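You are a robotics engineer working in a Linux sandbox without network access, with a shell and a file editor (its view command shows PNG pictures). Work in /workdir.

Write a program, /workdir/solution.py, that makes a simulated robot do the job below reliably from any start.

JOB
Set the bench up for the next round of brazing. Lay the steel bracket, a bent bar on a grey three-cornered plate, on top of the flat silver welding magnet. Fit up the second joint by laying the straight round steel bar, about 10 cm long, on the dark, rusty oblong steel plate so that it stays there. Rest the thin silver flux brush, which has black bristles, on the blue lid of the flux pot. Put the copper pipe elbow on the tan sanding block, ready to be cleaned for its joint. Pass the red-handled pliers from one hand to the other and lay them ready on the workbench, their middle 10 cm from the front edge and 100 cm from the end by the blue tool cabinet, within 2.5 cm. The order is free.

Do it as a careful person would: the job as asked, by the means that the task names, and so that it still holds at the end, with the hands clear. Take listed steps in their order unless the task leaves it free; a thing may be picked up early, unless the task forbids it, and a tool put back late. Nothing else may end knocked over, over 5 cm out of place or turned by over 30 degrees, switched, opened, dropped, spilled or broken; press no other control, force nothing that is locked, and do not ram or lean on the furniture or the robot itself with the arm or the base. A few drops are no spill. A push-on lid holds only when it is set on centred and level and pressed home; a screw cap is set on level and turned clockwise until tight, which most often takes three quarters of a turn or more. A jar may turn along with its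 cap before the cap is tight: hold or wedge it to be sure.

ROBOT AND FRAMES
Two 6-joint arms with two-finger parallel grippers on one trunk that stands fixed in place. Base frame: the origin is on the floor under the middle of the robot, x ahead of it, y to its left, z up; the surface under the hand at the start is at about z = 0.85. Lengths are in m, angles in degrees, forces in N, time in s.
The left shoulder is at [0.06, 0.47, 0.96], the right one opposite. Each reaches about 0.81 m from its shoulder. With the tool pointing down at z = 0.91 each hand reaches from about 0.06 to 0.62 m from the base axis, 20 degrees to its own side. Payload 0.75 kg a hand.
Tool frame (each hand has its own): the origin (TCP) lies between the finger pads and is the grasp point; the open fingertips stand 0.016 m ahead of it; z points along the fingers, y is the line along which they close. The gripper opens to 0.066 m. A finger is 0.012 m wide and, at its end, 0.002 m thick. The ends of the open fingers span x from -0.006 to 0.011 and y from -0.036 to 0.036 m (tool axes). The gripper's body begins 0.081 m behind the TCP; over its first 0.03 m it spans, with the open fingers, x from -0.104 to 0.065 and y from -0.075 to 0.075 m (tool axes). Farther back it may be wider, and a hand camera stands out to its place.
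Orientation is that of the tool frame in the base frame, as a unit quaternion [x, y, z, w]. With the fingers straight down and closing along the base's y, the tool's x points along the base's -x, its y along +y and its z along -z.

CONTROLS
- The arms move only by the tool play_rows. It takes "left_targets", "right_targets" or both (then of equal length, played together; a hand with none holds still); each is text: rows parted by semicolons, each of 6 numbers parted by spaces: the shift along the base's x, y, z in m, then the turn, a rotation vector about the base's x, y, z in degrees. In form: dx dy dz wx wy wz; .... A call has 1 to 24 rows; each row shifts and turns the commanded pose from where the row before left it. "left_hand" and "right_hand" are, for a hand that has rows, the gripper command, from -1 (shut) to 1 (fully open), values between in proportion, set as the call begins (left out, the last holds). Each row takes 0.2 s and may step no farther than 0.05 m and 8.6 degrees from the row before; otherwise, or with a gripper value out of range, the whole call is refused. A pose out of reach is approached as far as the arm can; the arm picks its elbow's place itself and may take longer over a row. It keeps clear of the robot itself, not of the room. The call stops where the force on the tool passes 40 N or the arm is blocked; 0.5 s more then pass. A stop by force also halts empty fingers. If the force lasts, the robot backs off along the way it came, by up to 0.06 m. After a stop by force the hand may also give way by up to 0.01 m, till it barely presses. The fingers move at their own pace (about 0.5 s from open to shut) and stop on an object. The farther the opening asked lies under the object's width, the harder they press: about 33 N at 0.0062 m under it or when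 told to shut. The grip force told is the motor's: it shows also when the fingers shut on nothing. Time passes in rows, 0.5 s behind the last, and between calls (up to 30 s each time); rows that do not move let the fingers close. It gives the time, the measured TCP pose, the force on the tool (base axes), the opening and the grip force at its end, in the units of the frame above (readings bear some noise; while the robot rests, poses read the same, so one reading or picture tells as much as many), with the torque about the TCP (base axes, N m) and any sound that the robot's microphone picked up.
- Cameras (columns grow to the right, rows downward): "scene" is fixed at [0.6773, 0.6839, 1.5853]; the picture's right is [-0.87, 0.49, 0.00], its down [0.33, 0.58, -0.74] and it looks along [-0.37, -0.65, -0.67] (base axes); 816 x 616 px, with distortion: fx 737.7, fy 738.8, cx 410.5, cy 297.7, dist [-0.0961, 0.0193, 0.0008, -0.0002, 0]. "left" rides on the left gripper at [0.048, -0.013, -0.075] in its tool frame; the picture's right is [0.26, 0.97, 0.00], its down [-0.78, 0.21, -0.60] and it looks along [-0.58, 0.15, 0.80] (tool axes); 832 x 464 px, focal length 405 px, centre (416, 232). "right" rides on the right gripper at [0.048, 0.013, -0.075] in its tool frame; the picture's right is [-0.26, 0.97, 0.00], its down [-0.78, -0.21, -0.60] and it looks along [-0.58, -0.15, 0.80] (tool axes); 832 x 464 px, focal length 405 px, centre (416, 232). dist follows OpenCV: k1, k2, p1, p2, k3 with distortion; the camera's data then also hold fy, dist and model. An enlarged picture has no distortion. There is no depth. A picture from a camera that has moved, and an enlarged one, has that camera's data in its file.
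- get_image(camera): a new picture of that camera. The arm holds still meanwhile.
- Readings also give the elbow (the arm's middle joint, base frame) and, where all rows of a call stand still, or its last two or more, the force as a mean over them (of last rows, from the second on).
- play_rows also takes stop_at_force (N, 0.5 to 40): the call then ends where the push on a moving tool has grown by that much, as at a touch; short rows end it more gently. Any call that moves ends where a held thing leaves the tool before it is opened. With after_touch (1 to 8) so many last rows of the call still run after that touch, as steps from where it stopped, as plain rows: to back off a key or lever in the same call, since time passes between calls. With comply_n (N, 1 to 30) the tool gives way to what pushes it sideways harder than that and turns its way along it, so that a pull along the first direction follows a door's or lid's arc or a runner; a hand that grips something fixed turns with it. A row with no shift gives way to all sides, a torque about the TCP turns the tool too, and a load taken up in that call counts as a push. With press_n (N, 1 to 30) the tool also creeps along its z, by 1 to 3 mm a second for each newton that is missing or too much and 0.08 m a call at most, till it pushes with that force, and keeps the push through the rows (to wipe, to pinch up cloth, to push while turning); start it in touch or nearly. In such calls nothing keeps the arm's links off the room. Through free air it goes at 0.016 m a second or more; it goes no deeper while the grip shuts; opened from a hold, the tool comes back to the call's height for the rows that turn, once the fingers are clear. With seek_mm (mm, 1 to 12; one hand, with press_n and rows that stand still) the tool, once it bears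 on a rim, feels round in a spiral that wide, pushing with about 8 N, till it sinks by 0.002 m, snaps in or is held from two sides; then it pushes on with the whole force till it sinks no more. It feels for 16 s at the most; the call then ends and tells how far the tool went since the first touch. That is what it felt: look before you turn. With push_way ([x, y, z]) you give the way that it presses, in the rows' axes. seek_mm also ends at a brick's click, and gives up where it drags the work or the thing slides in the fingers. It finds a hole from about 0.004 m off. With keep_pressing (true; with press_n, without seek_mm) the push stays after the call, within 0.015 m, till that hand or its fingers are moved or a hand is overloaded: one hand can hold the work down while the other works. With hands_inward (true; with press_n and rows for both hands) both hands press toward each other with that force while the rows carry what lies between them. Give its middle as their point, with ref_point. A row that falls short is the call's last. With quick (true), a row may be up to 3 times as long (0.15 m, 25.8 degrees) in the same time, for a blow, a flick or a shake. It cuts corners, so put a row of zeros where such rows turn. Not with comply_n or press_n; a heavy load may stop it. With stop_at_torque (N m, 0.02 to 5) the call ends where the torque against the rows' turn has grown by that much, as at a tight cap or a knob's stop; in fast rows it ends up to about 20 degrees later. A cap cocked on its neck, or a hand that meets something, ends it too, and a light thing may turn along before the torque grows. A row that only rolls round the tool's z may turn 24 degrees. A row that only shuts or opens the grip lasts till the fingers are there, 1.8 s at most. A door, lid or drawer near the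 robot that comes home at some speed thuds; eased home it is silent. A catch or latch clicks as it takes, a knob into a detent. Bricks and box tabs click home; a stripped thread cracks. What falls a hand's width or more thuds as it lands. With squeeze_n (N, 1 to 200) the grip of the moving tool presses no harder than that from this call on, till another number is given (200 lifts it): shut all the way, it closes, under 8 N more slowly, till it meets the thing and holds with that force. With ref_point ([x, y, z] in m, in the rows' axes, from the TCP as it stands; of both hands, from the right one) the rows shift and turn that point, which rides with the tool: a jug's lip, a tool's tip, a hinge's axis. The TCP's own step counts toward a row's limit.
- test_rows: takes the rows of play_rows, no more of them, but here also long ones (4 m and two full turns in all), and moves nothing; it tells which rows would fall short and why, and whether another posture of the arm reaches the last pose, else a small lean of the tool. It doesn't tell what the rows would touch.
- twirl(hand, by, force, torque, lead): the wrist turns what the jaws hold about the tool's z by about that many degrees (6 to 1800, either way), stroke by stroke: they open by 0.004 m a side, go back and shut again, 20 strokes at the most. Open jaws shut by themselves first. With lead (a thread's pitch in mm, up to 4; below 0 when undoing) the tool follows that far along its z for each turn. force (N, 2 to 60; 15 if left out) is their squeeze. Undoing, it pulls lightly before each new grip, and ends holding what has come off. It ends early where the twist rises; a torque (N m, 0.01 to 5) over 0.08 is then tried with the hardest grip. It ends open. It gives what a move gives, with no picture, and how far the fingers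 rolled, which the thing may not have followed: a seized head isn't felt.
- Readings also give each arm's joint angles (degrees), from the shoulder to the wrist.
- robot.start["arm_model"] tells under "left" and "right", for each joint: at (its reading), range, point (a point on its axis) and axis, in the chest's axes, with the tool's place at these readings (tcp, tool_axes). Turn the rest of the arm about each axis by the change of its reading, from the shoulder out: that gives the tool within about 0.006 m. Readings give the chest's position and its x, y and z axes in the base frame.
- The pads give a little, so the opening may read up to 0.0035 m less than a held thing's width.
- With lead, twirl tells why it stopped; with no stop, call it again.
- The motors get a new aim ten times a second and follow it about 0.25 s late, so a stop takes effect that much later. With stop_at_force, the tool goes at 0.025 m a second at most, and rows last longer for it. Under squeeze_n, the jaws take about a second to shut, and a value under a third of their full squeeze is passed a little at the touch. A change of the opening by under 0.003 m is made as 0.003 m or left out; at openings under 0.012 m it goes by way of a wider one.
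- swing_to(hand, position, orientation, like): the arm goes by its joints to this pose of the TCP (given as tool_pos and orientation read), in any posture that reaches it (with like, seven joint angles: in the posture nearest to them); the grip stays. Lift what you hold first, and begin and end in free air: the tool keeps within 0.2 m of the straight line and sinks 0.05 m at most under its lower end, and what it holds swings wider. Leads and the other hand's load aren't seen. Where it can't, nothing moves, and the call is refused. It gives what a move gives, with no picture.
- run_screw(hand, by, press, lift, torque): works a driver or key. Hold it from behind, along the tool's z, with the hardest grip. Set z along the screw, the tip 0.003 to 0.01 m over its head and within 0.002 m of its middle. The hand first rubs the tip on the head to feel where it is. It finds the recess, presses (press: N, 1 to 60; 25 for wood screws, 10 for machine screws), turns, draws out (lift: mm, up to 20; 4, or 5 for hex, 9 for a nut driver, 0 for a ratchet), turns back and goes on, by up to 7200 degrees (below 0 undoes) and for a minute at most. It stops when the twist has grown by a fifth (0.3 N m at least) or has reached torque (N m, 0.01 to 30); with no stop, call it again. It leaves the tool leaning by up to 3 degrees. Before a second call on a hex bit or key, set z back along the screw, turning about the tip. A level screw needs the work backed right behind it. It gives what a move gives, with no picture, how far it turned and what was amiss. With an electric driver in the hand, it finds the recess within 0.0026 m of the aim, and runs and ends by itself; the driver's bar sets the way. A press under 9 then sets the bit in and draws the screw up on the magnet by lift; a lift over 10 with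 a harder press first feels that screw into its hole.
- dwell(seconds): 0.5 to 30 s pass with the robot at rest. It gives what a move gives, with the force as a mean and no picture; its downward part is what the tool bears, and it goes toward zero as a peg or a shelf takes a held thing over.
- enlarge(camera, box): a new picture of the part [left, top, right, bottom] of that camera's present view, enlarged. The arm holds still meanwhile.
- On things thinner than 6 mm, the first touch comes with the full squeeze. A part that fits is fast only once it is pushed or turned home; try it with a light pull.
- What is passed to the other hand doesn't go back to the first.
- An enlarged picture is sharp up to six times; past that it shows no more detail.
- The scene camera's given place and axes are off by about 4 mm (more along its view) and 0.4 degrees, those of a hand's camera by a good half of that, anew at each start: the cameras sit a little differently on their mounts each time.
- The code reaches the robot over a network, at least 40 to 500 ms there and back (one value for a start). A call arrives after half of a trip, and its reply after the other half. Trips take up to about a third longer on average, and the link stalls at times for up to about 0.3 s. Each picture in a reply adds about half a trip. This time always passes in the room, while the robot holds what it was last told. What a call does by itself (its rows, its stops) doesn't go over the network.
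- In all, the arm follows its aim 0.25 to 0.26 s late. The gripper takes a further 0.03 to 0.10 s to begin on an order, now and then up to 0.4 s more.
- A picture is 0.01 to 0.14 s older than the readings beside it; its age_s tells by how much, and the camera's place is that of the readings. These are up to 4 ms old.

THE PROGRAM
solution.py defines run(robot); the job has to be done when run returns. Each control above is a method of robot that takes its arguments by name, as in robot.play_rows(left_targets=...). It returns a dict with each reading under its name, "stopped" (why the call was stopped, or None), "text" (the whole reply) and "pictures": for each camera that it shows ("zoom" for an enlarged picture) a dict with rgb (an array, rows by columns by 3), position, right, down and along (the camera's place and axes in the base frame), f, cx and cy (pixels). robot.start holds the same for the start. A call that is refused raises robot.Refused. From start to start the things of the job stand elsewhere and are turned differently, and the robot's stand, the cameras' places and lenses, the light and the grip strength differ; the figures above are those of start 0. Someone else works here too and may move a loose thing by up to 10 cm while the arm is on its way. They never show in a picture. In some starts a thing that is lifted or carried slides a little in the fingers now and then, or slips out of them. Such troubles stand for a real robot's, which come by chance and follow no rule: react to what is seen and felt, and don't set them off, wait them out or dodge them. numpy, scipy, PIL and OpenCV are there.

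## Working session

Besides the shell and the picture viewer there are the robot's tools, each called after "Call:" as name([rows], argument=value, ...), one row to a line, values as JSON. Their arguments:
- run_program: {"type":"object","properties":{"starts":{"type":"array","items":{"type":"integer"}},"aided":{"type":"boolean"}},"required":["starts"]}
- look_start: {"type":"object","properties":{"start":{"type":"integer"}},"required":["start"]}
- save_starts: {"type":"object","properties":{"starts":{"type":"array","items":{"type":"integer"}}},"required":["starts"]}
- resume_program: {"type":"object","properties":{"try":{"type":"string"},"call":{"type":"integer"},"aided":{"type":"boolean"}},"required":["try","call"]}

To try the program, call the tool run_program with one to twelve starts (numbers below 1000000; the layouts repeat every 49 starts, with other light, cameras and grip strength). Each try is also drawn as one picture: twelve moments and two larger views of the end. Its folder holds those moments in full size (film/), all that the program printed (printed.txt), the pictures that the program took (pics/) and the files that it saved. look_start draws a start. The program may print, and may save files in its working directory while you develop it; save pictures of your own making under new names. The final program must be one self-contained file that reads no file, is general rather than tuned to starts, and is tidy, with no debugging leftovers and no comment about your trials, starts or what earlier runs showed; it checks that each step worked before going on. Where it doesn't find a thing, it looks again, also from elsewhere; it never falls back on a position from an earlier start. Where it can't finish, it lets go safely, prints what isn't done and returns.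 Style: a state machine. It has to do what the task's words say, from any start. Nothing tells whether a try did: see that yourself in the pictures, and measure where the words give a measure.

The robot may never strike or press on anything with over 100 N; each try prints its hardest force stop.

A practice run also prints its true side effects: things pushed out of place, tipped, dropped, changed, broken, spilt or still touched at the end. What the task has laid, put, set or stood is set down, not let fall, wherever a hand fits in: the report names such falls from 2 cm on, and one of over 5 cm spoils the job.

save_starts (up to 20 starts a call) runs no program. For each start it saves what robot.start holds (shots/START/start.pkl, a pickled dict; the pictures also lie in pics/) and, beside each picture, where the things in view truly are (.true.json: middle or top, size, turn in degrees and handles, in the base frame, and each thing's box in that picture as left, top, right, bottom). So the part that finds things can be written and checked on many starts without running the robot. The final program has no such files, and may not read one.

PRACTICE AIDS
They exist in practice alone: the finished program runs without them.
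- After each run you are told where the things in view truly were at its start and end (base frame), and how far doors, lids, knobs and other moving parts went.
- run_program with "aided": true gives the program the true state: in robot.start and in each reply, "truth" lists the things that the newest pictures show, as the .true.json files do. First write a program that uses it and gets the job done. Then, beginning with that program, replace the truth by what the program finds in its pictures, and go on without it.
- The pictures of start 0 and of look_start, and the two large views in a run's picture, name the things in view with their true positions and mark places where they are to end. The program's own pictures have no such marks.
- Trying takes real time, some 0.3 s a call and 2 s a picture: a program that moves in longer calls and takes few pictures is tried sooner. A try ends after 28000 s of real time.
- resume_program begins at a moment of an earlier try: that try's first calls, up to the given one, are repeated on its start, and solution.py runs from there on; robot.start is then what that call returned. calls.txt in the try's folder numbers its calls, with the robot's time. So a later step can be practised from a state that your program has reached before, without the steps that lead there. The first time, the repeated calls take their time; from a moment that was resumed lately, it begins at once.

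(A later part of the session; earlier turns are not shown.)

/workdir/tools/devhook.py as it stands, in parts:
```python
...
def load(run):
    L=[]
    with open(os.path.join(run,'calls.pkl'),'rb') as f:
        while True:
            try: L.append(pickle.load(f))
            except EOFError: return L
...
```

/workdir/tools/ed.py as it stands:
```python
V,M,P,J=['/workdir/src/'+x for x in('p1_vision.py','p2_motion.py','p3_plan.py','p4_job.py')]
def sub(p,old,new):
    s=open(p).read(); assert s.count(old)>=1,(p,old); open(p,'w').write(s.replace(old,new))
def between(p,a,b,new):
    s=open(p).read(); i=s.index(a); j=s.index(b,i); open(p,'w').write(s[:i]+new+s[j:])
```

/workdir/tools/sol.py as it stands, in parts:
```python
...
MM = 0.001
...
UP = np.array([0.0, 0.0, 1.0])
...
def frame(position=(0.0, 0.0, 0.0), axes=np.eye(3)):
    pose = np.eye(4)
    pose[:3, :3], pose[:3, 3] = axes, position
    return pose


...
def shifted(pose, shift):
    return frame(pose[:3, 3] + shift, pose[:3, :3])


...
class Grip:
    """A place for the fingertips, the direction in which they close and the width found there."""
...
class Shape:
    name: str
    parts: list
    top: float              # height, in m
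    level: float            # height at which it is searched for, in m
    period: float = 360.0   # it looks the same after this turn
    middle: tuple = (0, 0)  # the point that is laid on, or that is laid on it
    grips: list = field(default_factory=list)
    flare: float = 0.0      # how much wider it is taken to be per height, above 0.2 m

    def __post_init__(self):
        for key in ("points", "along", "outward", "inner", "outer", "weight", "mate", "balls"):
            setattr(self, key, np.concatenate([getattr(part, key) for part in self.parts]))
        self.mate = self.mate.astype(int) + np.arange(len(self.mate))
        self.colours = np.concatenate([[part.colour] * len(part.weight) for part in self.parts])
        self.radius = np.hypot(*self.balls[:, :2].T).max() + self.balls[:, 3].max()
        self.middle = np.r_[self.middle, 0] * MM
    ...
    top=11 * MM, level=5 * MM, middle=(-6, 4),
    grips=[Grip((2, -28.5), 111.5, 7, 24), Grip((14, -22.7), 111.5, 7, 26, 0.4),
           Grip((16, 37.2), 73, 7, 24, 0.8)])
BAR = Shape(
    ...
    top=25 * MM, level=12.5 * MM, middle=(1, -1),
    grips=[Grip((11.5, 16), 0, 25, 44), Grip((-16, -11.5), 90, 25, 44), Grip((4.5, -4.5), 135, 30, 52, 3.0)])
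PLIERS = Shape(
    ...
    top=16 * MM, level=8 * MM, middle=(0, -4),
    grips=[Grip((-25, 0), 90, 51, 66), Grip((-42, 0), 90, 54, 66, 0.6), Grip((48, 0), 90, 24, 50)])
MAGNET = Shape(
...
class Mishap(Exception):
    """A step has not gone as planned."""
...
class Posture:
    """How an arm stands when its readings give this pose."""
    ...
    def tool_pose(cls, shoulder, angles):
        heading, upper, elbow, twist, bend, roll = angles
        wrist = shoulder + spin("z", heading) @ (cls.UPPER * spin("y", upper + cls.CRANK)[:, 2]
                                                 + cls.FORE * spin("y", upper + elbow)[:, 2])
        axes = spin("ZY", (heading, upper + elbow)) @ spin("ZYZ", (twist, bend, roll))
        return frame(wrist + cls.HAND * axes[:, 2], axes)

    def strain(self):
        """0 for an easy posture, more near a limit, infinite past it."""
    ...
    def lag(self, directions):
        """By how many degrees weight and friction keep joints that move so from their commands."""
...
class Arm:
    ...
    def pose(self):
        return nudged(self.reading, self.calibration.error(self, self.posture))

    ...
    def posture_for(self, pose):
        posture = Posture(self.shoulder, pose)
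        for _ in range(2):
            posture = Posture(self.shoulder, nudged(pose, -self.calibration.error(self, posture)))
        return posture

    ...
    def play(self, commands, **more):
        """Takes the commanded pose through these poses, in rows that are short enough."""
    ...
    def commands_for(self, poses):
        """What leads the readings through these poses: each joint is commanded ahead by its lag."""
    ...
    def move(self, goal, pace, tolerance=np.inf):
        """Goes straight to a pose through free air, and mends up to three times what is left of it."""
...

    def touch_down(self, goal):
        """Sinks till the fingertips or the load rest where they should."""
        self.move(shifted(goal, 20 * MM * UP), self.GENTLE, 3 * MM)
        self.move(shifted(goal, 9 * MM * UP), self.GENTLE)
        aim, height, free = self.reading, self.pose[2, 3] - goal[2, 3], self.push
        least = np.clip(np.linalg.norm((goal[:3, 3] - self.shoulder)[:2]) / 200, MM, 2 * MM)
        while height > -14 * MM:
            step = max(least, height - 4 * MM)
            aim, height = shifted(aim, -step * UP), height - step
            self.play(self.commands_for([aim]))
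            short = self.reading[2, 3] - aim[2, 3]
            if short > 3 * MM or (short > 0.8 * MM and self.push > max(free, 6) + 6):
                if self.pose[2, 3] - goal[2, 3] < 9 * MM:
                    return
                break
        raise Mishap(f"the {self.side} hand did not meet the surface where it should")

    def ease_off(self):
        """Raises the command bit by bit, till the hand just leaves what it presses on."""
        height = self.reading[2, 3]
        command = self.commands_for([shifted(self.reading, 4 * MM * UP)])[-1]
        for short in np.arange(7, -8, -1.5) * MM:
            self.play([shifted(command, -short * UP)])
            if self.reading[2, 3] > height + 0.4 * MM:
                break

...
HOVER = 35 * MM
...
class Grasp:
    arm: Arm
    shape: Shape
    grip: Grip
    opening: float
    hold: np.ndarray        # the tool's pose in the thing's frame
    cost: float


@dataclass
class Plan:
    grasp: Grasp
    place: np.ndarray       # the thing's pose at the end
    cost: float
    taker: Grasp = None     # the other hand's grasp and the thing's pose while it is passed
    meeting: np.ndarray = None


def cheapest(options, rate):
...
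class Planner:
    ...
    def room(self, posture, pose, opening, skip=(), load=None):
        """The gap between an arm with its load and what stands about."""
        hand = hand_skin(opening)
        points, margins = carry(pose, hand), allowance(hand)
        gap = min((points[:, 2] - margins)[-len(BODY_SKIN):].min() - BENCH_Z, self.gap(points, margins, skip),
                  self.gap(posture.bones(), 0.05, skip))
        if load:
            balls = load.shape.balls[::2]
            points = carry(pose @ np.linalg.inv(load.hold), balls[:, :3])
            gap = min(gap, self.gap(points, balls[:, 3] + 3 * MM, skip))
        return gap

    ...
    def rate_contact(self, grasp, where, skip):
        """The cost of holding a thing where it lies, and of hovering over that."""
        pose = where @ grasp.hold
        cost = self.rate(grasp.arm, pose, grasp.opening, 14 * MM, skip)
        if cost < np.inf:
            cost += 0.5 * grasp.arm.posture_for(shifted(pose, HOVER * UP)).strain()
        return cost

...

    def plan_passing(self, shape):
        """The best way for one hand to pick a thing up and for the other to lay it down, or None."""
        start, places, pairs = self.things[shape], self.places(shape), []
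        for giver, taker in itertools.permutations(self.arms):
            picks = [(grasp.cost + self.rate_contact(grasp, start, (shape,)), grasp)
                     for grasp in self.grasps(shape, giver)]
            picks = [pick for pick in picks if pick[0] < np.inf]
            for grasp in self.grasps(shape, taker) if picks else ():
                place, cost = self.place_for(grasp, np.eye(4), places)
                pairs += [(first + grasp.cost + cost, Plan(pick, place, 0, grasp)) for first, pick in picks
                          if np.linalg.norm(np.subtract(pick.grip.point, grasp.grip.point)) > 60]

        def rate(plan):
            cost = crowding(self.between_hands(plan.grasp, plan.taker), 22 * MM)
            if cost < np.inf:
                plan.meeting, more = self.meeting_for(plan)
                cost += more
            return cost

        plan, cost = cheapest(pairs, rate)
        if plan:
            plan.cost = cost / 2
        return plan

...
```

```bash
cd /workdir && python3 tools/calls.py runs/011_start7 26 31 94 97 114 119 344 358 | cut -c1-330; python3 - <<'E'
import sys; sys.path.insert(0,'tools')
from devhook import load
L=load('runs/011_start7'); print(L[31][2]['stopped']); print(L[31][2]['text'][-600:])
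for n in (342,343,344,352,353):
    print(n,[t for t in L[n][2].get('truth',[]) if 'pliers' in t['name']])
E
```

```text
26 r n4 ask -1 -1 -12 got -1.1 -1.7 -10.8 z25.1 lag -0 0 -0 ql -0.0 -0.3 0.4 0.2 -0.6 0.0 F 4 3 6 sp 0.409/0.407 w24.2 
27 r n1 ask -0 -0 -7 got -0.2 0.1 -7.4 z17.7 lag -0 -0 -0 ql -0.1 -0.3 0.4 0.2 -0.6 -0.1 F 3 3 7 sp 0.407/0.405 w24.2 
28 r n1 ask -0 0 -2 got -0.2 0.0 -2.2 z15.5 lag -0 0 0 ql -0.1 -0.1 0.2 0.2 -0.3 -0.0 F 2 4 6 sp 0.406/0.405 w24.2 
29 r n1 ask -0 -1 -2 got 0.2 0.1 -0.1 z15.4 lag -1 -1 -2 ql -0.1 0.1 0.4 0.3 -0.5 -0.1 F 5 8 16 sp 0.405/0.404 w24.5 
30 r n2 ask 3 -1 -2 got 0.0 0.0 0.0 z15.4 lag 2 -2 -4 ql -0.5 0.4 0.3 0.2 -0.6 0.0 F 1 6 17 sp 0.405/0.404 w24.8 
31 r n3 ask 0 0 0 got -2.1 -2.0 -0.1 z15.3 lag 0 0 0 ql 0.0 0.0 0.0 0.0 0.0 0.0 F -4 -6 -1 sp 0.404/0.404 w11.8 stopped in row 1 (right hand): the force on the tool passed its limit at 40 N (the reading
94 r n1 ask 0 -0 -2 got -0.3 0.0 -2.5 z15.5 lag 1 -2 -1 ql -0.2 0.0 0.3 -0.1 -0.3 0.0 F 2 2 6 sp 0.395/0.394 w24.2 
95 r n1 ask -0 0 -2 got 0.3 0.0 -0.4 z15.1 lag 0 -1 -3 ql -0.1 0.2 0.4 -0.1 -0.5 0.3 F 2 2 14 sp 0.395/0.394 w23.6 
96 r n2 ask 0 -0 -2 got 0.2 0.1 0.0 z15.1 lag 0 -2 -5 ql -0.2 0.4 0.5 0.0 -0.8 0.4 F 2 6 18 sp 0.395/0.393 w23.2 
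97 r n3 ask 0 0 0 got -1.0 -0.3 -0.1 z15.0 lag 0 0 0 ql 0.0 0.0 0.0 0.0 0.0 0.0 F -1 -1 2 sp 0.394/0.394 w16.4 stopped in row 1 (right hand): the force on the tool passed its limit at 40 N (the reading
114 r n4 ask 3 -1 -12 got 2.4 -0.8 -11.8 z23.7 lag 1 -0 0 ql -0.1 -0.1 0.1 -0.0 -0.3 -0.3 F 1 4 6 sp 0.393/0.393 w23.9 
115 r n1 ask -0 -0 -6 got 0.5 -0.6 -6.4 z17.3 lag 0 0 1 ql -0.0 -0.1 0.1 -0.0 -0.3 -0.3 F 2 4 6 sp 0.391/0.391 w23.9 
116 r n2 ask -2 1 -2 got -0.1 0.2 -2.3 z15.0 lag -1 1 1 ql 0.3 -0.1 -0.0 0.0 -0.1 -0.1 F 1 0 9 sp 0.390/0.390 w23.9 
117 r n2 ask -0 -0 -2 got 0.1 0.1 0.0 z15.0 lag -1 1 -1 ql 0.2 0.1 0.1 0.1 -0.3 0.3 F 1 -1 13 sp 0.390/0.390 w24.2 
118 r n1 ask 0 0 -2 got 0.1 0.0 0.1 z15.1 lag -1 1 -3 ql 0.2 0.4 0.2 -0.0 -0.6 0.3 F 2 -0 16 sp 0.390/0.389 w24.2 
119 r n3 ask 0 0 0 got -1.3 -0.5 0.2 z15.3 lag 0 2 -3 ql 0.2 0.4 0.1 -0.1 -0.9 0.4 F -1 -2 18 sp 0.390/0.389 w5.3 
344 enlarge scene
345 l n8 ask 9 -19 -24 got 5.2 -20.7 -21.3 z89.9 lag 2 2 13 ql 0.2 -1.7 1.0 0.3 -0.7 -0.0 F -5 21 -2 sp 0.523/0.520 w65.7 
346 l n7 ask 12 -17 -25 got 11.7 -13.6 -26.4 z63.5 lag 2 -1 14 ql 0.2 -1.6 0.9 0.5 -1.3 -0.2 F -7 22 -0 sp 0.532/0.529 w65.7 
347 l n3 ask 0 0 0 got -0.5 -1.1 -0.5 z63.0 lag 2 0 14 ql 0.2 -1.8 1.2 0.7 -1.4 -0.1 F -7 24 1 sp 0.533/0.529 w54.2 
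348 r n3 ask 0 0 0 got 0.1 0.0 0.0 z59.3 lag 2 3 5 ql 0.1 -0.3 -0.7 0.3 0.2 0.0 F 0 -2 2 sp 0.423/0.425 w66.0 
349 r n13 ask 13 -13 73 got 12.7 -11.5 61.8 z121.1 lag 2 1 17 ql -0.0 -2.2 -0.4 -0.0 -0.4 0.3 F -3 -1 -10 sp 0.451/0.452 w66.0 
350 r n17 ask -222 -63 66 got -218.1 -59.7 80.1 z201.2 lag -2 -2 3 ql 0.4 -0.8 -0.1 -0.0 0.3 -0.1 F 3 11 5 sp 0.363/0.363 w66.0 
351 l n4 ask 7 -45 -11 got 8.6 -42.5 -11.5 z48.6 lag -0 -2 18 ql -0.0 -2.2 1.9 1.3 -2.4 -1.0 F -5 26 -0 sp 0.558/0.554 w54.2 
352 get_image left
353 enlarge scene
354 l n5 ask 3 4 -19 got 0.7 -1.7 -14.5 z34.1 lag 2 4 13 ql 0.3 -2.7 3.3 1.5 -2.4 -1.2 F 1 -5 4 sp 0.555/0.547 w54.2 
355 l n3 ask 0 -1 -7 got 0.3 -0.4 -6.6 z27.5 lag 2 4 12 ql 0.3 -2.6 3.2 1.5 -2.4 -1.1 F 1 -6 4 sp 0.553/0.546 w54.2 
356 l n1 ask 0 -2 -7 got 1.1 -2.0 -4.7 z22.8 lag 1 3 10 ql 0.2 -2.2 2.9 1.5 -2.2 -1.1 F 0 -5 5 sp 0.552/0.546 w54.2 
357 l n4 ask -3 -1 69 got -2.5 2.8 27.9 z50.7 lag 0 -0 52 ql 0.1 -5.3 1.8 0.6 -1.4 -0.1 F 0 2 -10 sp 0.556/0.552 w54.2 
358 l n5 ask 4 5 -52 got 2.2 2.8 -12.3 z38.4 lag 2 2 12 ql 0.2 -1.9 1.9 1.1 -1.4 -0.6 F -0 -6 4 sp 0.552/0.547 w54.2 
stopped in row 1 (right hand): the force on the tool passed its limit at 40 N (the readings are from after the stop); the commanded pose is now the measured one
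-3.6, -6.2, -1.2]
right_mean force: [-1.78, 1.71, 19.33]
right_moment: [0.36, -0.07, -0.03]
right_width: 0.0118
right_grasp_force: 0.1
right_joint angles: [56.3, 16.2, 0.0, 107.7, -5.2, 57.5, -61.3]
right_elbow: [0.1379, -0.3531, 1.232]
right joints allow a turn about the tool's z of: [230.0, -110.0]
chest position: [-0.0, 0.0001, 0.96]
chest axes: [[1.0, 0.0, 0.0], [0.0, 1.0, 0.0], [0.0, 0.0, 1.0]]
stops so far: 1, the hardest at 40 N
stopped in row 1 (right hand): the force on the tool passed its limit at 40 N (the readings are from after the stop); the commanded pose is now the measured one
342 [{'name': 'pliers', 'centre': [0.291, -0.161, 0.903], 'size': [0.173, 0.04, 0.016], 'yaw': -46.0, 'tilt': 2, 'foot_top_z': [0.892, 0.915], 'handles': [[0.268, -0.127, 0.901]]}]
343 [{'name': 'pliers', 'centre': [0.291, -0.161, 0.903], 'size': [0.173, 0.04, 0.016], 'yaw': -46.0, 'tilt': 2, 'foot_top_z': [0.892, 0.915], 'handles': [[0.268, -0.127, 0.901]]}]
344 [{'name': 'pliers', 'centre': [0.291, -0.161, 0.903], 'size': [0.173, 0.04, 0.016], 'yaw': -46.0, 'tilt': 2, 'foot_top_z': [0.892, 0.915], 'handles': [[0.268, -0.127, 0.902]]}]
352 [{'name': 'pliers', 'centre': [0.303, -0.205, 0.893], 'size': [0.173, 0.04, 0.016], 'yaw': -47.0, 'tilt': 8, 'foot_top_z': [0.873, 0.913], 'handles': [[0.281, -0.17, 0.887]]}]
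353 [{'name': 'pliers', 'centre': [0.303, -0.205, 0.893], 'size': [0.173, 0.04, 0.016], 'yaw': -47.0, 'tilt': 8, 'foot_top_z': [0.873, 0.913], 'handles': [[0.281, -0.171, 0.888]]}]
```

```bash
cd /workdir && python3 - <<'E'
import sys; sys.path.insert(0,'tools')
from ed import *
between(M,"    def touch_down(self, goal):","    def ease_off(self):",'''    def touch_down(self, goal):
        """Sinks till the fingertips or the load rest on something. Gives the height over the goal."""
        self.move(shifted(goal, 20 * MM * UP), self.GENTLE, 3 * MM)
        self.move(shifted(goal, 9 * MM * UP), self.GENTLE)
        least = np.clip(np.linalg.norm((goal[:3, 3] - self.shoulder)[:2]) / 200, MM, 2 * MM)
        aim, free, short = self.reading, np.clip(self.push, 6, 10), 0.0
        height = self.pose[2, 3] - goal[2, 3]
        while height > -14 * MM:
            step = np.clip(height - 4 * MM, least, 3 * least)
            aim, before = shifted(aim, -step * UP), height
            self.play(self.commands_for([aim]))
            height = self.pose[2, 3] - goal[2, 3]
            short += step - (before - height)
            if before - height > 0.8 * MM:
                short = np.clip(short, 0, 0.9 * MM)
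            if short > 3 * MM or (short > 0.8 * MM and self.push > free + 6):
                return height
        raise Mishap(f"the {self.side} hand has met no surface")

    def relax(self):
        """Takes most of the push off what the hand rests on, without lifting it."""
        posture = self.posture
        self.play([Posture.tool_pose(self.shoulder, posture.angles + posture.lag(-0.4 * self.directions) + self.offsets)])

''')
sub(V,'''    grips=[Grip((2, -28.5), 111.5, 7, 24), Grip((14, -22.7), 111.5, 7, 26, 0.4),
           Grip((16, 37.2), 73, 7, 24, 0.8)])''','''    grips=[Grip((3, 41), 77, 7, 24), Grip((0, -29), 111.5, 7, 24, 9.0)], droop=0.8)''')
sub(V,", Grip((4.5, -4.5), 135, 30, 52, 3.0)])","])")
sub(V,"grips=[Grip((-25, 0), 90, 51, 66), Grip((-42, 0), 90, 54, 66, 0.6), Grip((48, 0), 90, 24, 50)])",
 """grips=[Grip((-10, 0), 90, 50, 66), Grip((-33, 0), 90, 53, 66, 0.3), Grip((-50, 0), 90, 54, 66, 1.5),
           Grip((4, 0), 90, 47, 66), Grip((10, 0), 90, 46, 66, 0.6)])""")
sub(V,"    flare: float = 0.0 ","    droop: float = 0.0      # how far it may hang down, per distance from the fingers\n    flare: float = 0.0 ")
sub(P,'''    hold: np.ndarray        # the tool's pose in the thing's frame
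    cost: float
''','''    hold: np.ndarray        # the tool's pose in the thing's frame
    cost: float

    def hanging(self):
        """Balls that fill the thing as low as it may hang, in its own frame."""
        balls = self.shape.balls[::2].copy()
        balls[:, 2] -= self.shape.droop * np.linalg.norm(balls[:, :2] - np.multiply(self.grip.point, MM), axis=1)
        return balls

    def over(self, where):
        """The tool's pose with the thing held clear over a place."""
        return shifted(where @ self.hold, max(HOVER, 5 * MM - self.hanging()[:, 2].min()) * UP)
''')
sub(P,"            balls = load.shape.balls[::2]\n","            balls = load.hanging()\n")
sub(P,"grasp.arm.posture_for(shifted(pose, HOVER * UP)).strain()","grasp.arm.posture_for(grasp.over(where)).strain()")
sub(P,'''    def plan_passing(self, shape):
        """The best way for one hand to pick a thing up and for the other to lay it down, or None."""
        start, places, pairs = self.things[shape], self.places(shape), []
        for giver, taker in itertools.permutations(self.arms):
''','''    def plan_passing(self, shape, givers):
        """The best way for one hand to pick a thing up and for the other to lay it down, or None."""
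        start, places, pairs = self.things[shape], self.places(shape), []
        for giver in givers:
            taker, = set(self.arms) - {giver}
''')
sub(P,"grasp.grip.point)) > 60]","grasp.grip.point)) > 35]")
E
cat tools/t_plan.py
```

```text
import sys,time,pickle
from sol import *
from common import truth,start
NAMES={'bracket':'brazed steel bracket','round bar':'round steel bar','flux brush':'flux brush','copper elbow':'copper elbow','pliers':'pliers','welding magnet':'welding magnet','steel plate':'rusty steel plate','flux pot':'flux pot lid','sanding block':'sanding block','fire brick':'fire brick','gas torch':'gas cylinder'}
def desc(g,where):
    p=where@g.hold; return '%s g%d t%d l%d o%d r%d'%(g.arm.side[0],g.shape.grips.index(g.grip),round(np.degrees(np.arctan2(-p[2,0],-p[2,2]))),round(np.degrees(np.arcsin(p[2,1]))),g.opening*1000,g.arm.posture_for(p).angles[5])
def world(s):
    R=start(s); T=truth(s); w=T['workbench top']['top']; T['gas cylinder']=dict(centre=[w[0]+.07,w[1]-.4],yaw=0)
    cal=Calibration(np.array(R['pictures']['scene']['position'])); arms=[Arm(None,h,R,cal) for h in('left','right')]
    P=Planner(arms); P.front=w[0]-.4; P.goal=np.array([w[0]-.3,w[1]-.1,.85])
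    for sh in SEARCH_ORDER:
        t=T.get(NAMES[sh.name])
        if t: P.things[sh]=lying(*t['centre'][:2],.85,t['yaw'])
    if PLIERS in P.things: P.things[PLIERS][1,3]+=.008
    return P,arms
if __name__=='__main__':
  for s in map(int,sys.argv[1:]):
    P,arms=world(s); line=''; t0=time.time()
    for sh in SUPPORTS:
        if sh not in P.things or P.target(sh) is None: line+=' | ?'; continue
        pl=P.plan(sh,arms,P.places(sh)) if sh is not PLIERS else P.plan_passing(sh)
        if sh is not PLIERS and (not pl or pl.cost>10):
            r=P.plan_relay(sh,arms); line+=' | relay %.1f (%s) '%((r.cost,pl and round(pl.cost,1)) if r else (99,None))
            if r and (not pl or r.cost<pl.cost): line+=desc(r.grasp,P.things[sh]); P.things[sh]=r.place; pl=P.plan(sh,arms,P.places(sh))
        if not pl: line+=f' | {sh.name[-4:]} NONE'; continue
        line+=f' | {sh.name[-4:]} {pl.cost:.1f} '+desc(pl.grasp,P.things[sh])
        if pl.taker: line+=' > '+desc(pl.taker,pl.place)+' h%.0f d%.0f'%((pl.meeting[2,3]-.85)*1000,P.between_hands(pl.grasp,pl.taker)*1000)
        P.things[sh]=pl.place
    print(s,line,'%.0fs'%(time.time()-t0),flush=True)
```

```bash
cd /workdir && wc -l src/*.py && cat src/p4_job.py
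```

```text
    9 src/dev.py
   52 src/exp_grips.py
  600 src/p1_vision.py
  380 src/p2_motion.py
  308 src/p3_plan.py
  419 src/p4_job.py
 1768 total


# ---------------------------------------------------------------------------------------------
# Looking.

class Eyes:
    """Takes pictures, gives them their poses on the map and finds the things in them."""

    CLEAR = 0.5     # the least clearness of a thing that counts as seen

    def __init__(self, robot, arms, calibration, things):
        self.robot, self.arms, self.calibration, self.things = robot, arms, calibration, things
        self.wide = View.of(robot.start["pictures"]["scene"], 0.6)
        self.top = self.grain = None

    def scene(self, box=None):
        """The fixed camera's view, or an enlarged part of it, without the arms."""
        if box is None:
            view = View.of(self.robot.get_image(camera="scene")["pictures"]["scene"], 0.6)
        else:
            view = View.of(self.robot.enlarge(camera="scene", box=[int(side) for side in box])["pictures"]["zoom"], 1.0)
        view = view.without([solid for arm in self.arms for solid in arm.solids()], round(view.lens[0] / 100))
        if self.top:
            view.match_exposure(self.top)
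        return view

    def close_up(self, point):
        """A list with the fixed camera's enlarged view of a point, if it has one."""
        size, centre = np.array(self.wide.seen.shape[::-1]), self.wide.project(point)
        if (centre < 0).any() or (centre > size).any():
            return []
        corner = np.clip(centre - size / 6, 0, size * 2 / 3)
        return [self.scene(np.r_[corner, corner + size / 3])]

    def from_above(self, area):
        """The bench as seen from above, put together from enlarged views within an area."""
        top = self.scene().from_above(MAP_AREA, MM)
        spots = np.array([(x, y, BENCH_Z) for x in np.linspace(*area[:2], 20) for y in np.linspace(*area[2:], 30)])
        size, pixels = np.array(self.wide.seen.shape[::-1]) // 3, self.wide.project(spots)
        for corner in np.array(list(itertools.product(range(3), repeat=2))) * size:
            if ((pixels > corner) & (pixels < corner + size)).all(1).sum() > 5:
                tile = self.scene(np.r_[corner, corner + size])
                tile.match_exposure(top)
                top.paste(tile)
        return top

    def hand(self, arm):
        """A hand camera's view. Matching it to the map also teaches the calibration."""
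        view = View.of(self.robot.get_image(camera=arm.side)["pictures"][arm.side], 1.0)
        given, posture = view.pose, arm.posture
        view = view.at(arm.pose @ np.linalg.inv(posture.pose) @ given).without(arm.solids(True), 10)
        view = view.at(nudged(given, self.calibration.error(arm, posture, True), posture.pose[:3, 3]))
        view = view.without([solid for other in self.arms if other is not arm for solid in other.solids()], 8)
        fix = self.grain.register(self.others_out(view, (), 4), arm.pose[:3, 3], self.calibration.doubt(arm, posture))
        if fix and self.calibration.learn(arm, given, fix):
            view = view.at(fix.view.pose)
        view.match_exposure(self.top)
        return view

    def others_out(self, view, kept, margin=1):
        return view.without([solid for shape, pose in self.things.items() if shape not in kept
                             for solid in shape.solids(pose)], margin)

    def seen(self, sighting):
        return sighting is not None and sighting.clearness > self.CLEAR and sighting.share > 0.3

    def find(self, shape, views, area=WORK_AREA):
        """Looks for a thing on the bench and on its support, and notes where it is."""
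        sightings, support = [], SUPPORTS.get(shape)
        if shape in self.things:
            sightings.append(self.look_again(shape, views))
        sightings.append(shape.search([self.others_out(view, (shape,)) for view in views], area))
        if support in self.things:
            under = self.things[support]
            sightings.append(shape.search([self.others_out(view, (shape, support)) for view in views],
                                          around(under[:3, 3], support.radius), under[2, 3] + support.top, 3))
            if sightings[-1] and support.beside(under, sightings[-1].pose[None, :3, 3])[0] > 5 * MM:
                sightings.pop()
        sightings = [sighting for sighting in sightings if self.seen(sighting)]
        if sightings:
            self.things[shape] = max(sightings, key=lambda sighting: sighting.merit).pose
        return bool(sightings)

    def look_again(self, shape, views):
        """How a thing shows about where it is known to be."""
        pose = self.things[shape]
        kept = (shape, SUPPORTS.get(shape)) if pose[2, 3] > BENCH_Z + MM else (shape,)
        return shape.fit([self.others_out(view, kept) for view in views], pose, 6 * MM)

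    def follow(self, shape, views, thorough):
        """Brings a thing's pose up to date, unless it is hidden. Gives how far it has moved."""
        known, sighting = self.things[shape], self.look_again(shape, views)
        if self.seen(sighting) and not thorough:
            self.things[shape] = sighting.pose
        elif sighting.share > 0.3 and not self.find(shape, views, around(known[:3, 3], 0.15)):
            del self.things[shape]
            raise Mishap(f"the {shape.name} is not where it was")
        turn = wrap(yaw_of(self.things[shape]) - yaw_of(known), shape.period)
        self.things[shape] = lying(*self.things[shape][:3, 3], yaw_of(known) + turn)
        return np.linalg.norm(self.things[shape][:3, 3] - known[:3, 3]) + abs(np.radians(turn)) * shape.radius


# ---------------------------------------------------------------------------------------------
# The job. Each state does one step and gives the state that follows.

class Job:
    TRIES = 12              # for each thing
    MISHAPS = 30            # in all

    def __init__(self, robot):
        self.robot = robot
        self.calibration = Calibration(np.array(robot.start["pictures"]["scene"]["position"]))
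        readings = dict(robot.start)
        self.arms = [Arm(robot, side, readings, self.calibration) for side in ("left", "right")]
        self.planner = Planner(self.arms)
        self.things = self.planner.things
        self.eyes = Eyes(robot, self.arms, self.calibration, self.things)
        self.plan = None
        self.load = None        # the grasp by which a thing is held
        self.refuge = None      # a pose in which that thing can be put back
        self.keeper = None      # the arm to which the pliers have been passed
        self.parked = set()
        self.tries = dict.fromkeys(SUPPORTS, 0)
        self.searches = self.mishaps = 0

    def run(self):
        state = self.map_bench
        while state:
            try:
                state = state()
            except (Mishap, self.robot.Refused) as mishap:
                print(f"{state.__name__}: {mishap}")
                self.mishaps += 1
                state = self.recover if self.mishaps < self.MISHAPS else self.finish

    # Moves that the states share.

    def travel(self, arm, goal):
        load = self.load if self.load and self.load.arm is arm else None
        self.parked.discard(arm)
        if arm.pose[2, 3] > CRUISE + 0.04:
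            arm.anchor()
        for corner in self.planner.route(arm, goal, load):
            arm.move(corner, Arm.CAREFUL if load else Arm.BRISK, 8 * MM)
        if load and not self.holds(load):
            raise Mishap(f"the {load.shape.name} has slipped")

    def park(self, *arms):
        for arm in arms:
            if arm not in self.parked:
                side = np.sign(arm.shoulder[1])
                self.travel(arm, frame(arm.shoulder + (0.06, -0.21 * side, 0.09), tool_axes(-65 * side, 0)))
                self.parked.add(arm)

    def look_at(self, arm, point, like):
        """Takes a hand to where it sees a point well, and gives its view."""
        pose = self.planner.viewpoint(arm, point, like)
        if pose is None:
            raise Mishap(f"the {arm.side} hand has no place to look from")
        self.travel(arm, pose)
        return self.eyes.hand(arm)

    def look_over(self, arm, x, y, yaw):
        self.travel(arm, frame((x, y, BENCH_Z + 0.21), tool_axes(yaw, 0)))
        return self.eyes.hand(arm)

    def let_go(self, place):
        """Opens the hand where the load has touched down, and lifts it clear."""
        grasp = self.load
        grasp.arm.ease_off()
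        self.load, self.things[grasp.shape] = None, place
        grasp.arm.set_opening(grasp.opening + 6 * MM)
        grasp.arm.move(shifted(grasp.arm.pose, 45 * MM * UP), Arm.GENTLE)

    @staticmethod
    def holds(grasp):
        return -5 * MM < grasp.arm.width - grasp.grip.width * MM < 5 * MM

    def miss(self, shape):
        """How far a thing is from lying as it should; up to 0 is good."""
        if shape not in self.things or self.planner.target(shape) is None:
            return np.inf
        middle, support = self.planner.middle(shape), SUPPORTS[shape]
        if support is None:
            return np.linalg.norm(middle - self.planner.goal) - 9 * MM if self.keeper else np.inf
        if middle[2] < BENCH_Z + support.top / 2:
            return np.inf
        return support.beside(self.things[support], middle[None])[0] + 14 * MM

    def plan_for(self, shape):
        if shape is PLIERS and not self.keeper:
            return self.planner.plan_passing(shape)
        arms = [self.keeper] if shape is PLIERS else self.arms
        plans = [self.planner.plan(shape, arms, self.planner.places(shape))]
        if not plans[0] or plans[0].cost > 11:
            plans.append(self.planner.plan_relay(shape, arms))
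        return min(filter(None, plans), key=lambda plan: plan.cost, default=None)

    # The states.

    def map_bench(self):
        """Maps the bench with the fixed camera, and has each hand look over its side."""
        self.park(*self.arms)
        top = self.eyes.top = self.eyes.from_above(MAP_AREA)
        for shape in SEARCH_ORDER:
            self.eyes.find(shape, [top], WORK_AREA if shape not in (BRICK, TORCH) else MAP_AREA)
        bare = self.eyes.others_out(top, (), 3)
        self.eyes.grain = Grain(bare)
        self.planner.front = bare.edge((0.12, 0.36, -0.35, 0.15), 0, -1)
        views = [self.look_over(arm, 0.30, 0.55 * arm.shoulder[1], 0) for arm in self.arms]
        for shape in SEARCH_ORDER:
            if shape in (BRICK, TORCH) or shape not in self.things:
                self.eyes.find(shape, [top] + views, WORK_AREA if shape not in (BRICK, TORCH) else MAP_AREA)
        return self.choose

    def survey(self):
        """With the arms out of the way, checks that everything is where it is thought to be."""
        self.park(*self.arms)
        wide, lost = self.eyes.scene(), []
        for shape in set(SUPPORTS) | set(filter(None, SUPPORTS.values())):
            sighting = self.eyes.look_again(shape, [wide]) if shape in self.things else None
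            if sighting and sighting.share > 0.3 and sighting.clearness < Eyes.CLEAR + 0.05:
                sighting = self.eyes.look_again(shape, self.eyes.close_up(self.planner.middle(shape)) or [wide])
            if not sighting or (sighting.share > 0.3 and not self.eyes.seen(sighting)):
                lost.append(shape)
            elif self.eyes.seen(sighting) and np.linalg.norm((sighting.pose - self.things[shape])[:3, 3]) > 5 * MM:
                self.things[shape] = sighting.pose
        if lost:
            top = self.eyes.from_above(WORK_AREA)
            for shape in lost:
                self.things.pop(shape, None)
            for shape in sorted(lost, key=SEARCH_ORDER.index):
                self.eyes.find(shape, [top])
        return self.choose

    def search(self):
        """Looks for missing things with the hands' cameras, from several places."""
        self.searches += 1
        for y, yaw, arm in itertools.product((0.25, 0.05, 0.40), (0, -50, 40), self.arms):
            missing = [shape for shape in SEARCH_ORDER if shape not in self.things and shape not in (BRICK, TORCH)]
            if missing:
                side = np.sign(arm.shoulder[1])
                self.park(*(other for other in self.arms if other is not arm))
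                view = self.look_over(arm, 0.27 + 0.08 * (self.searches % 2), y * side, yaw * side)
                for shape in missing:
                    self.eyes.find(shape, [view])
        return self.choose

    def choose(self):
        """Takes the first open task that has a good plan, else the one with the best."""
        plans, missing = [], False
        for shape, support in SUPPORTS.items():
            if self.miss(shape) <= 0 or self.tries[shape] >= self.TRIES:
                continue
            if shape not in self.things or (support and support not in self.things):
                missing = True
                if not self.searches:
                    return self.search
            elif self.planner.target(shape) is None:
                return self.measure_bench
            else:
                plans += filter(None, [self.plan_for(shape)])
                if plans and plans[-1].cost < 11:
                    break
        if not plans:
            return self.search if missing and self.searches < 3 else self.finish
        self.plan = min(plans, key=lambda plan: plan.cost)
        self.tries[self.plan.grasp.shape] += 1
        return self.approach

    def measure_bench(self):
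        """Finds the end of the bench with the left hand, and from it the place for the pliers."""
        self.tries[PLIERS] += 1
        left, front = self.arms[0], self.planner.front
        self.park(self.arms[1])
        for y, yaw in ((0.02, -55), (0.22, -25), (0.36, 20)):
            self.look_over(left, front + 0.08, y, yaw)
        for y in np.arange(0.55, 0.90, 0.10):
            view = self.look_over(left, front + 0.05, y, 75)
            on_map, in_room = (nudged(left.reading, self.calibration.error(left, left.posture, True, mapped))
                               for mapped in (True, False))
            view = view.at(in_room @ np.linalg.inv(on_map) @ view.pose)
            end = view.edge((front + 0.01, front + 0.16, y - 0.08, y + 0.15), 1, 1)
            if end and not view.edge((front - 0.04, front + 0.04, end + 0.01, end + 0.13), 0, -1):
                break
        else:
            raise Mishap("the end of the bench was not found")
        y = self.calibration.on_map(np.array([front + FROM_FRONT, end - FROM_END, BENCH_Z]))[1]
        front = self.eyes.top.edge((front - 0.06, front + 0.06, y - 0.15, y + 0.15), 0, -1) or front
        self.planner.goal = np.array([front + FROM_FRONT, y, BENCH_Z])
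        return self.choose

    def approach(self):
        """Looks at the thing from above; the plan stands only if it has stayed where it was."""
        grasp = self.plan.grasp
        self.park(*(arm for arm in self.arms if arm is not grasp.arm))
        grasp.arm.set_opening(WIDEST)
        view = self.look_at(grasp.arm, self.planner.middle(grasp.shape), self.things[grasp.shape] @ grasp.hold)
        return self.pick if self.eyes.follow(grasp.shape, [view], True) < 10 * MM else self.choose

    def pick(self):
        grasp = self.plan.grasp
        arm, shape = grasp.arm, grasp.shape
        arm.set_opening(grasp.opening)
        self.travel(arm, shifted(self.things[shape] @ grasp.hold, HOVER * UP))
        if self.eyes.follow(shape, [self.eyes.hand(arm)], False) > 12 * MM:
            return self.choose
        arm.touch_down(self.things[shape] @ grasp.hold)
        arm.set_opening(0)
        if not self.holds(grasp):
            raise Mishap(f"the fingers closed to {arm.width / MM:.0f} mm, not on the {shape.name}")
        self.load, self.refuge = grasp, self.things.pop(shape)
        arm.move(shifted(arm.pose, HOVER * UP), Arm.GENTLE, 10 * MM)
        return self.hand_over if self.plan.taker else self.deliver

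    def hand_over(self):
        giver, taker = self.load, self.plan.taker
        shape = giver.shape
        self.travel(giver.arm, self.plan.meeting @ giver.hold)
        giver.arm.move(self.plan.meeting @ giver.hold, Arm.GENTLE, 3 * MM)
        self.things[shape] = giver.arm.pose @ np.linalg.inv(giver.hold)
        taker.arm.set_opening(WIDEST)
        self.travel(taker.arm, backed(self.things[shape] @ taker.hold, 60 * MM))
        views = [self.eyes.hand(taker.arm), self.eyes.hand(giver.arm)] + self.eyes.close_up(self.planner.middle(shape))
        pose = giver.arm.pose @ np.linalg.inv(giver.hold)
        twists = np.r_[np.c_[pose[:3, :3].T, np.zeros((3, 3))], [np.r_[0, 0, 0, pose[:3, 1] / shape.radius]]]
        sighting = shape.fit(views, pose, 4 * MM, twists)
        if self.eyes.seen(sighting):
            pose = sighting.pose
        taker.arm.move(backed(pose @ taker.hold, 30 * MM), Arm.GENTLE, 3 * MM)
        taker.arm.move(pose @ taker.hold, Arm.GENTLE, 2.5 * MM)
        taker.arm.set_opening(0)
        del self.things[shape]
        if not self.holds(taker):
            raise Mishap(f"the {taker.arm.side} hand has not got the {shape.name}")
        giver.arm.set_opening(WIDEST)
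        self.load, self.keeper, self.refuge = taker, taker.arm, self.plan.place
        giver.arm.move(backed(giver.arm.pose, 60 * MM), Arm.GENTLE, 10 * MM)
        self.park(giver.arm)
        return self.deliver

    def deliver(self):
        """Carries the load over its place, and plans anew if the support has moved."""
        grasp, support = self.load, SUPPORTS[self.load.shape]
        for _ in range(4):
            self.travel(grasp.arm, shifted(self.plan.place @ grasp.hold, HOVER * UP))
            views = [self.eyes.hand(grasp.arm)] + self.eyes.close_up(self.plan.place[:3, 3])
            self.follow_load(views)
            if self.plan.place[2, 3] < BENCH_Z + MM or self.follow_support(support, views):
                return self.set_down
        raise Mishap(f"the {support.name} is not seen in one place")

    def follow_load(self, views):
        """Notes how the load lies in the hand."""
        grasp = self.load
        pose = grasp.arm.pose @ np.linalg.inv(grasp.hold)
        twists = np.r_[np.c_[pose[:3, :3].T, np.zeros((3, 3))], [np.r_[0, 0, 0, grasp.arm.pose[:3, 1] / grasp.shape.radius]]]
        sighting = grasp.shape.fit(views, pose, 4 * MM, twists)

    def follow_support(self, support, views):
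        """Moves the planned place along with the support. Tells whether that has stayed."""
        before = self.planner.middle(support)
        held = self.load.shape.solids(self.load.arm.pose @ np.linalg.inv(self.load.hold))
        if self.eyes.follow(support, [view.without(held, 3) for view in views], True) < 10 * MM:
            self.plan.place = shifted(self.plan.place, self.planner.middle(support) - before)
            return True
        place, _ = self.planner.place_for(self.load, self.plan.place, self.planner.places(self.load.shape))
        if place is None:
            raise Mishap(f"the {support.name} cannot be reached with this grasp")
        self.plan.place = place
        return False

    def set_down(self):
        self.load.arm.touch_down(self.plan.place @ self.load.hold)
        self.let_go(self.plan.place)
        return self.inspect

    def inspect(self):
        """Sees where the thing has come to lie."""
        grasp = self.plan.taker or self.plan.grasp
        middle = self.planner.middle(grasp.shape)
        grasp.arm.set_opening(WIDEST)
        views = [self.look_at(grasp.arm, middle, grasp.arm.pose)]
        self.park(grasp.arm)
        views += self.eyes.close_up(middle)
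        if self.plan.place[2, 3] > BENCH_Z + MM:
            self.eyes.follow(SUPPORTS[grasp.shape], views, False)
        self.eyes.follow(grasp.shape, views, True)
        return self.survey

    def recover(self):
        """Puts back what is still held, and frees the hands."""
        for arm in self.arms:
            if arm not in self.parked and not (self.load and self.load.arm is arm):
                if arm.width < 55 * MM:
                    arm.set_opening(arm.width + 20 * MM)
                arm.move(backed(arm.pose, 45 * MM), Arm.GENTLE)
        if self.load and self.load.arm.width < 2.5 * MM:
            self.load = None
            return self.recover
        if self.load:
            self.things.pop(self.load.shape, None)
            self.park(*(arm for arm in self.arms if arm is not self.load.arm))
            self.travel(self.load.arm, shifted(self.refuge @ self.load.hold, HOVER * UP))
            self.load.arm.touch_down(self.refuge @ self.load.hold)
            self.let_go(self.refuge)
        return self.survey if self.eyes.grain else self.map_bench

    def finish(self):
        try:
            self.park(*self.arms)
        except (Mishap, self.robot.Refused) as mishap:
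            print(f"finish: {mishap}")
        left = [shape.name for shape in SUPPORTS if self.miss(shape) > 0]
        print("Not done: " + ", ".join(left) if left else "The bench is set up.")


def run(robot):
    Job(robot).run()
```

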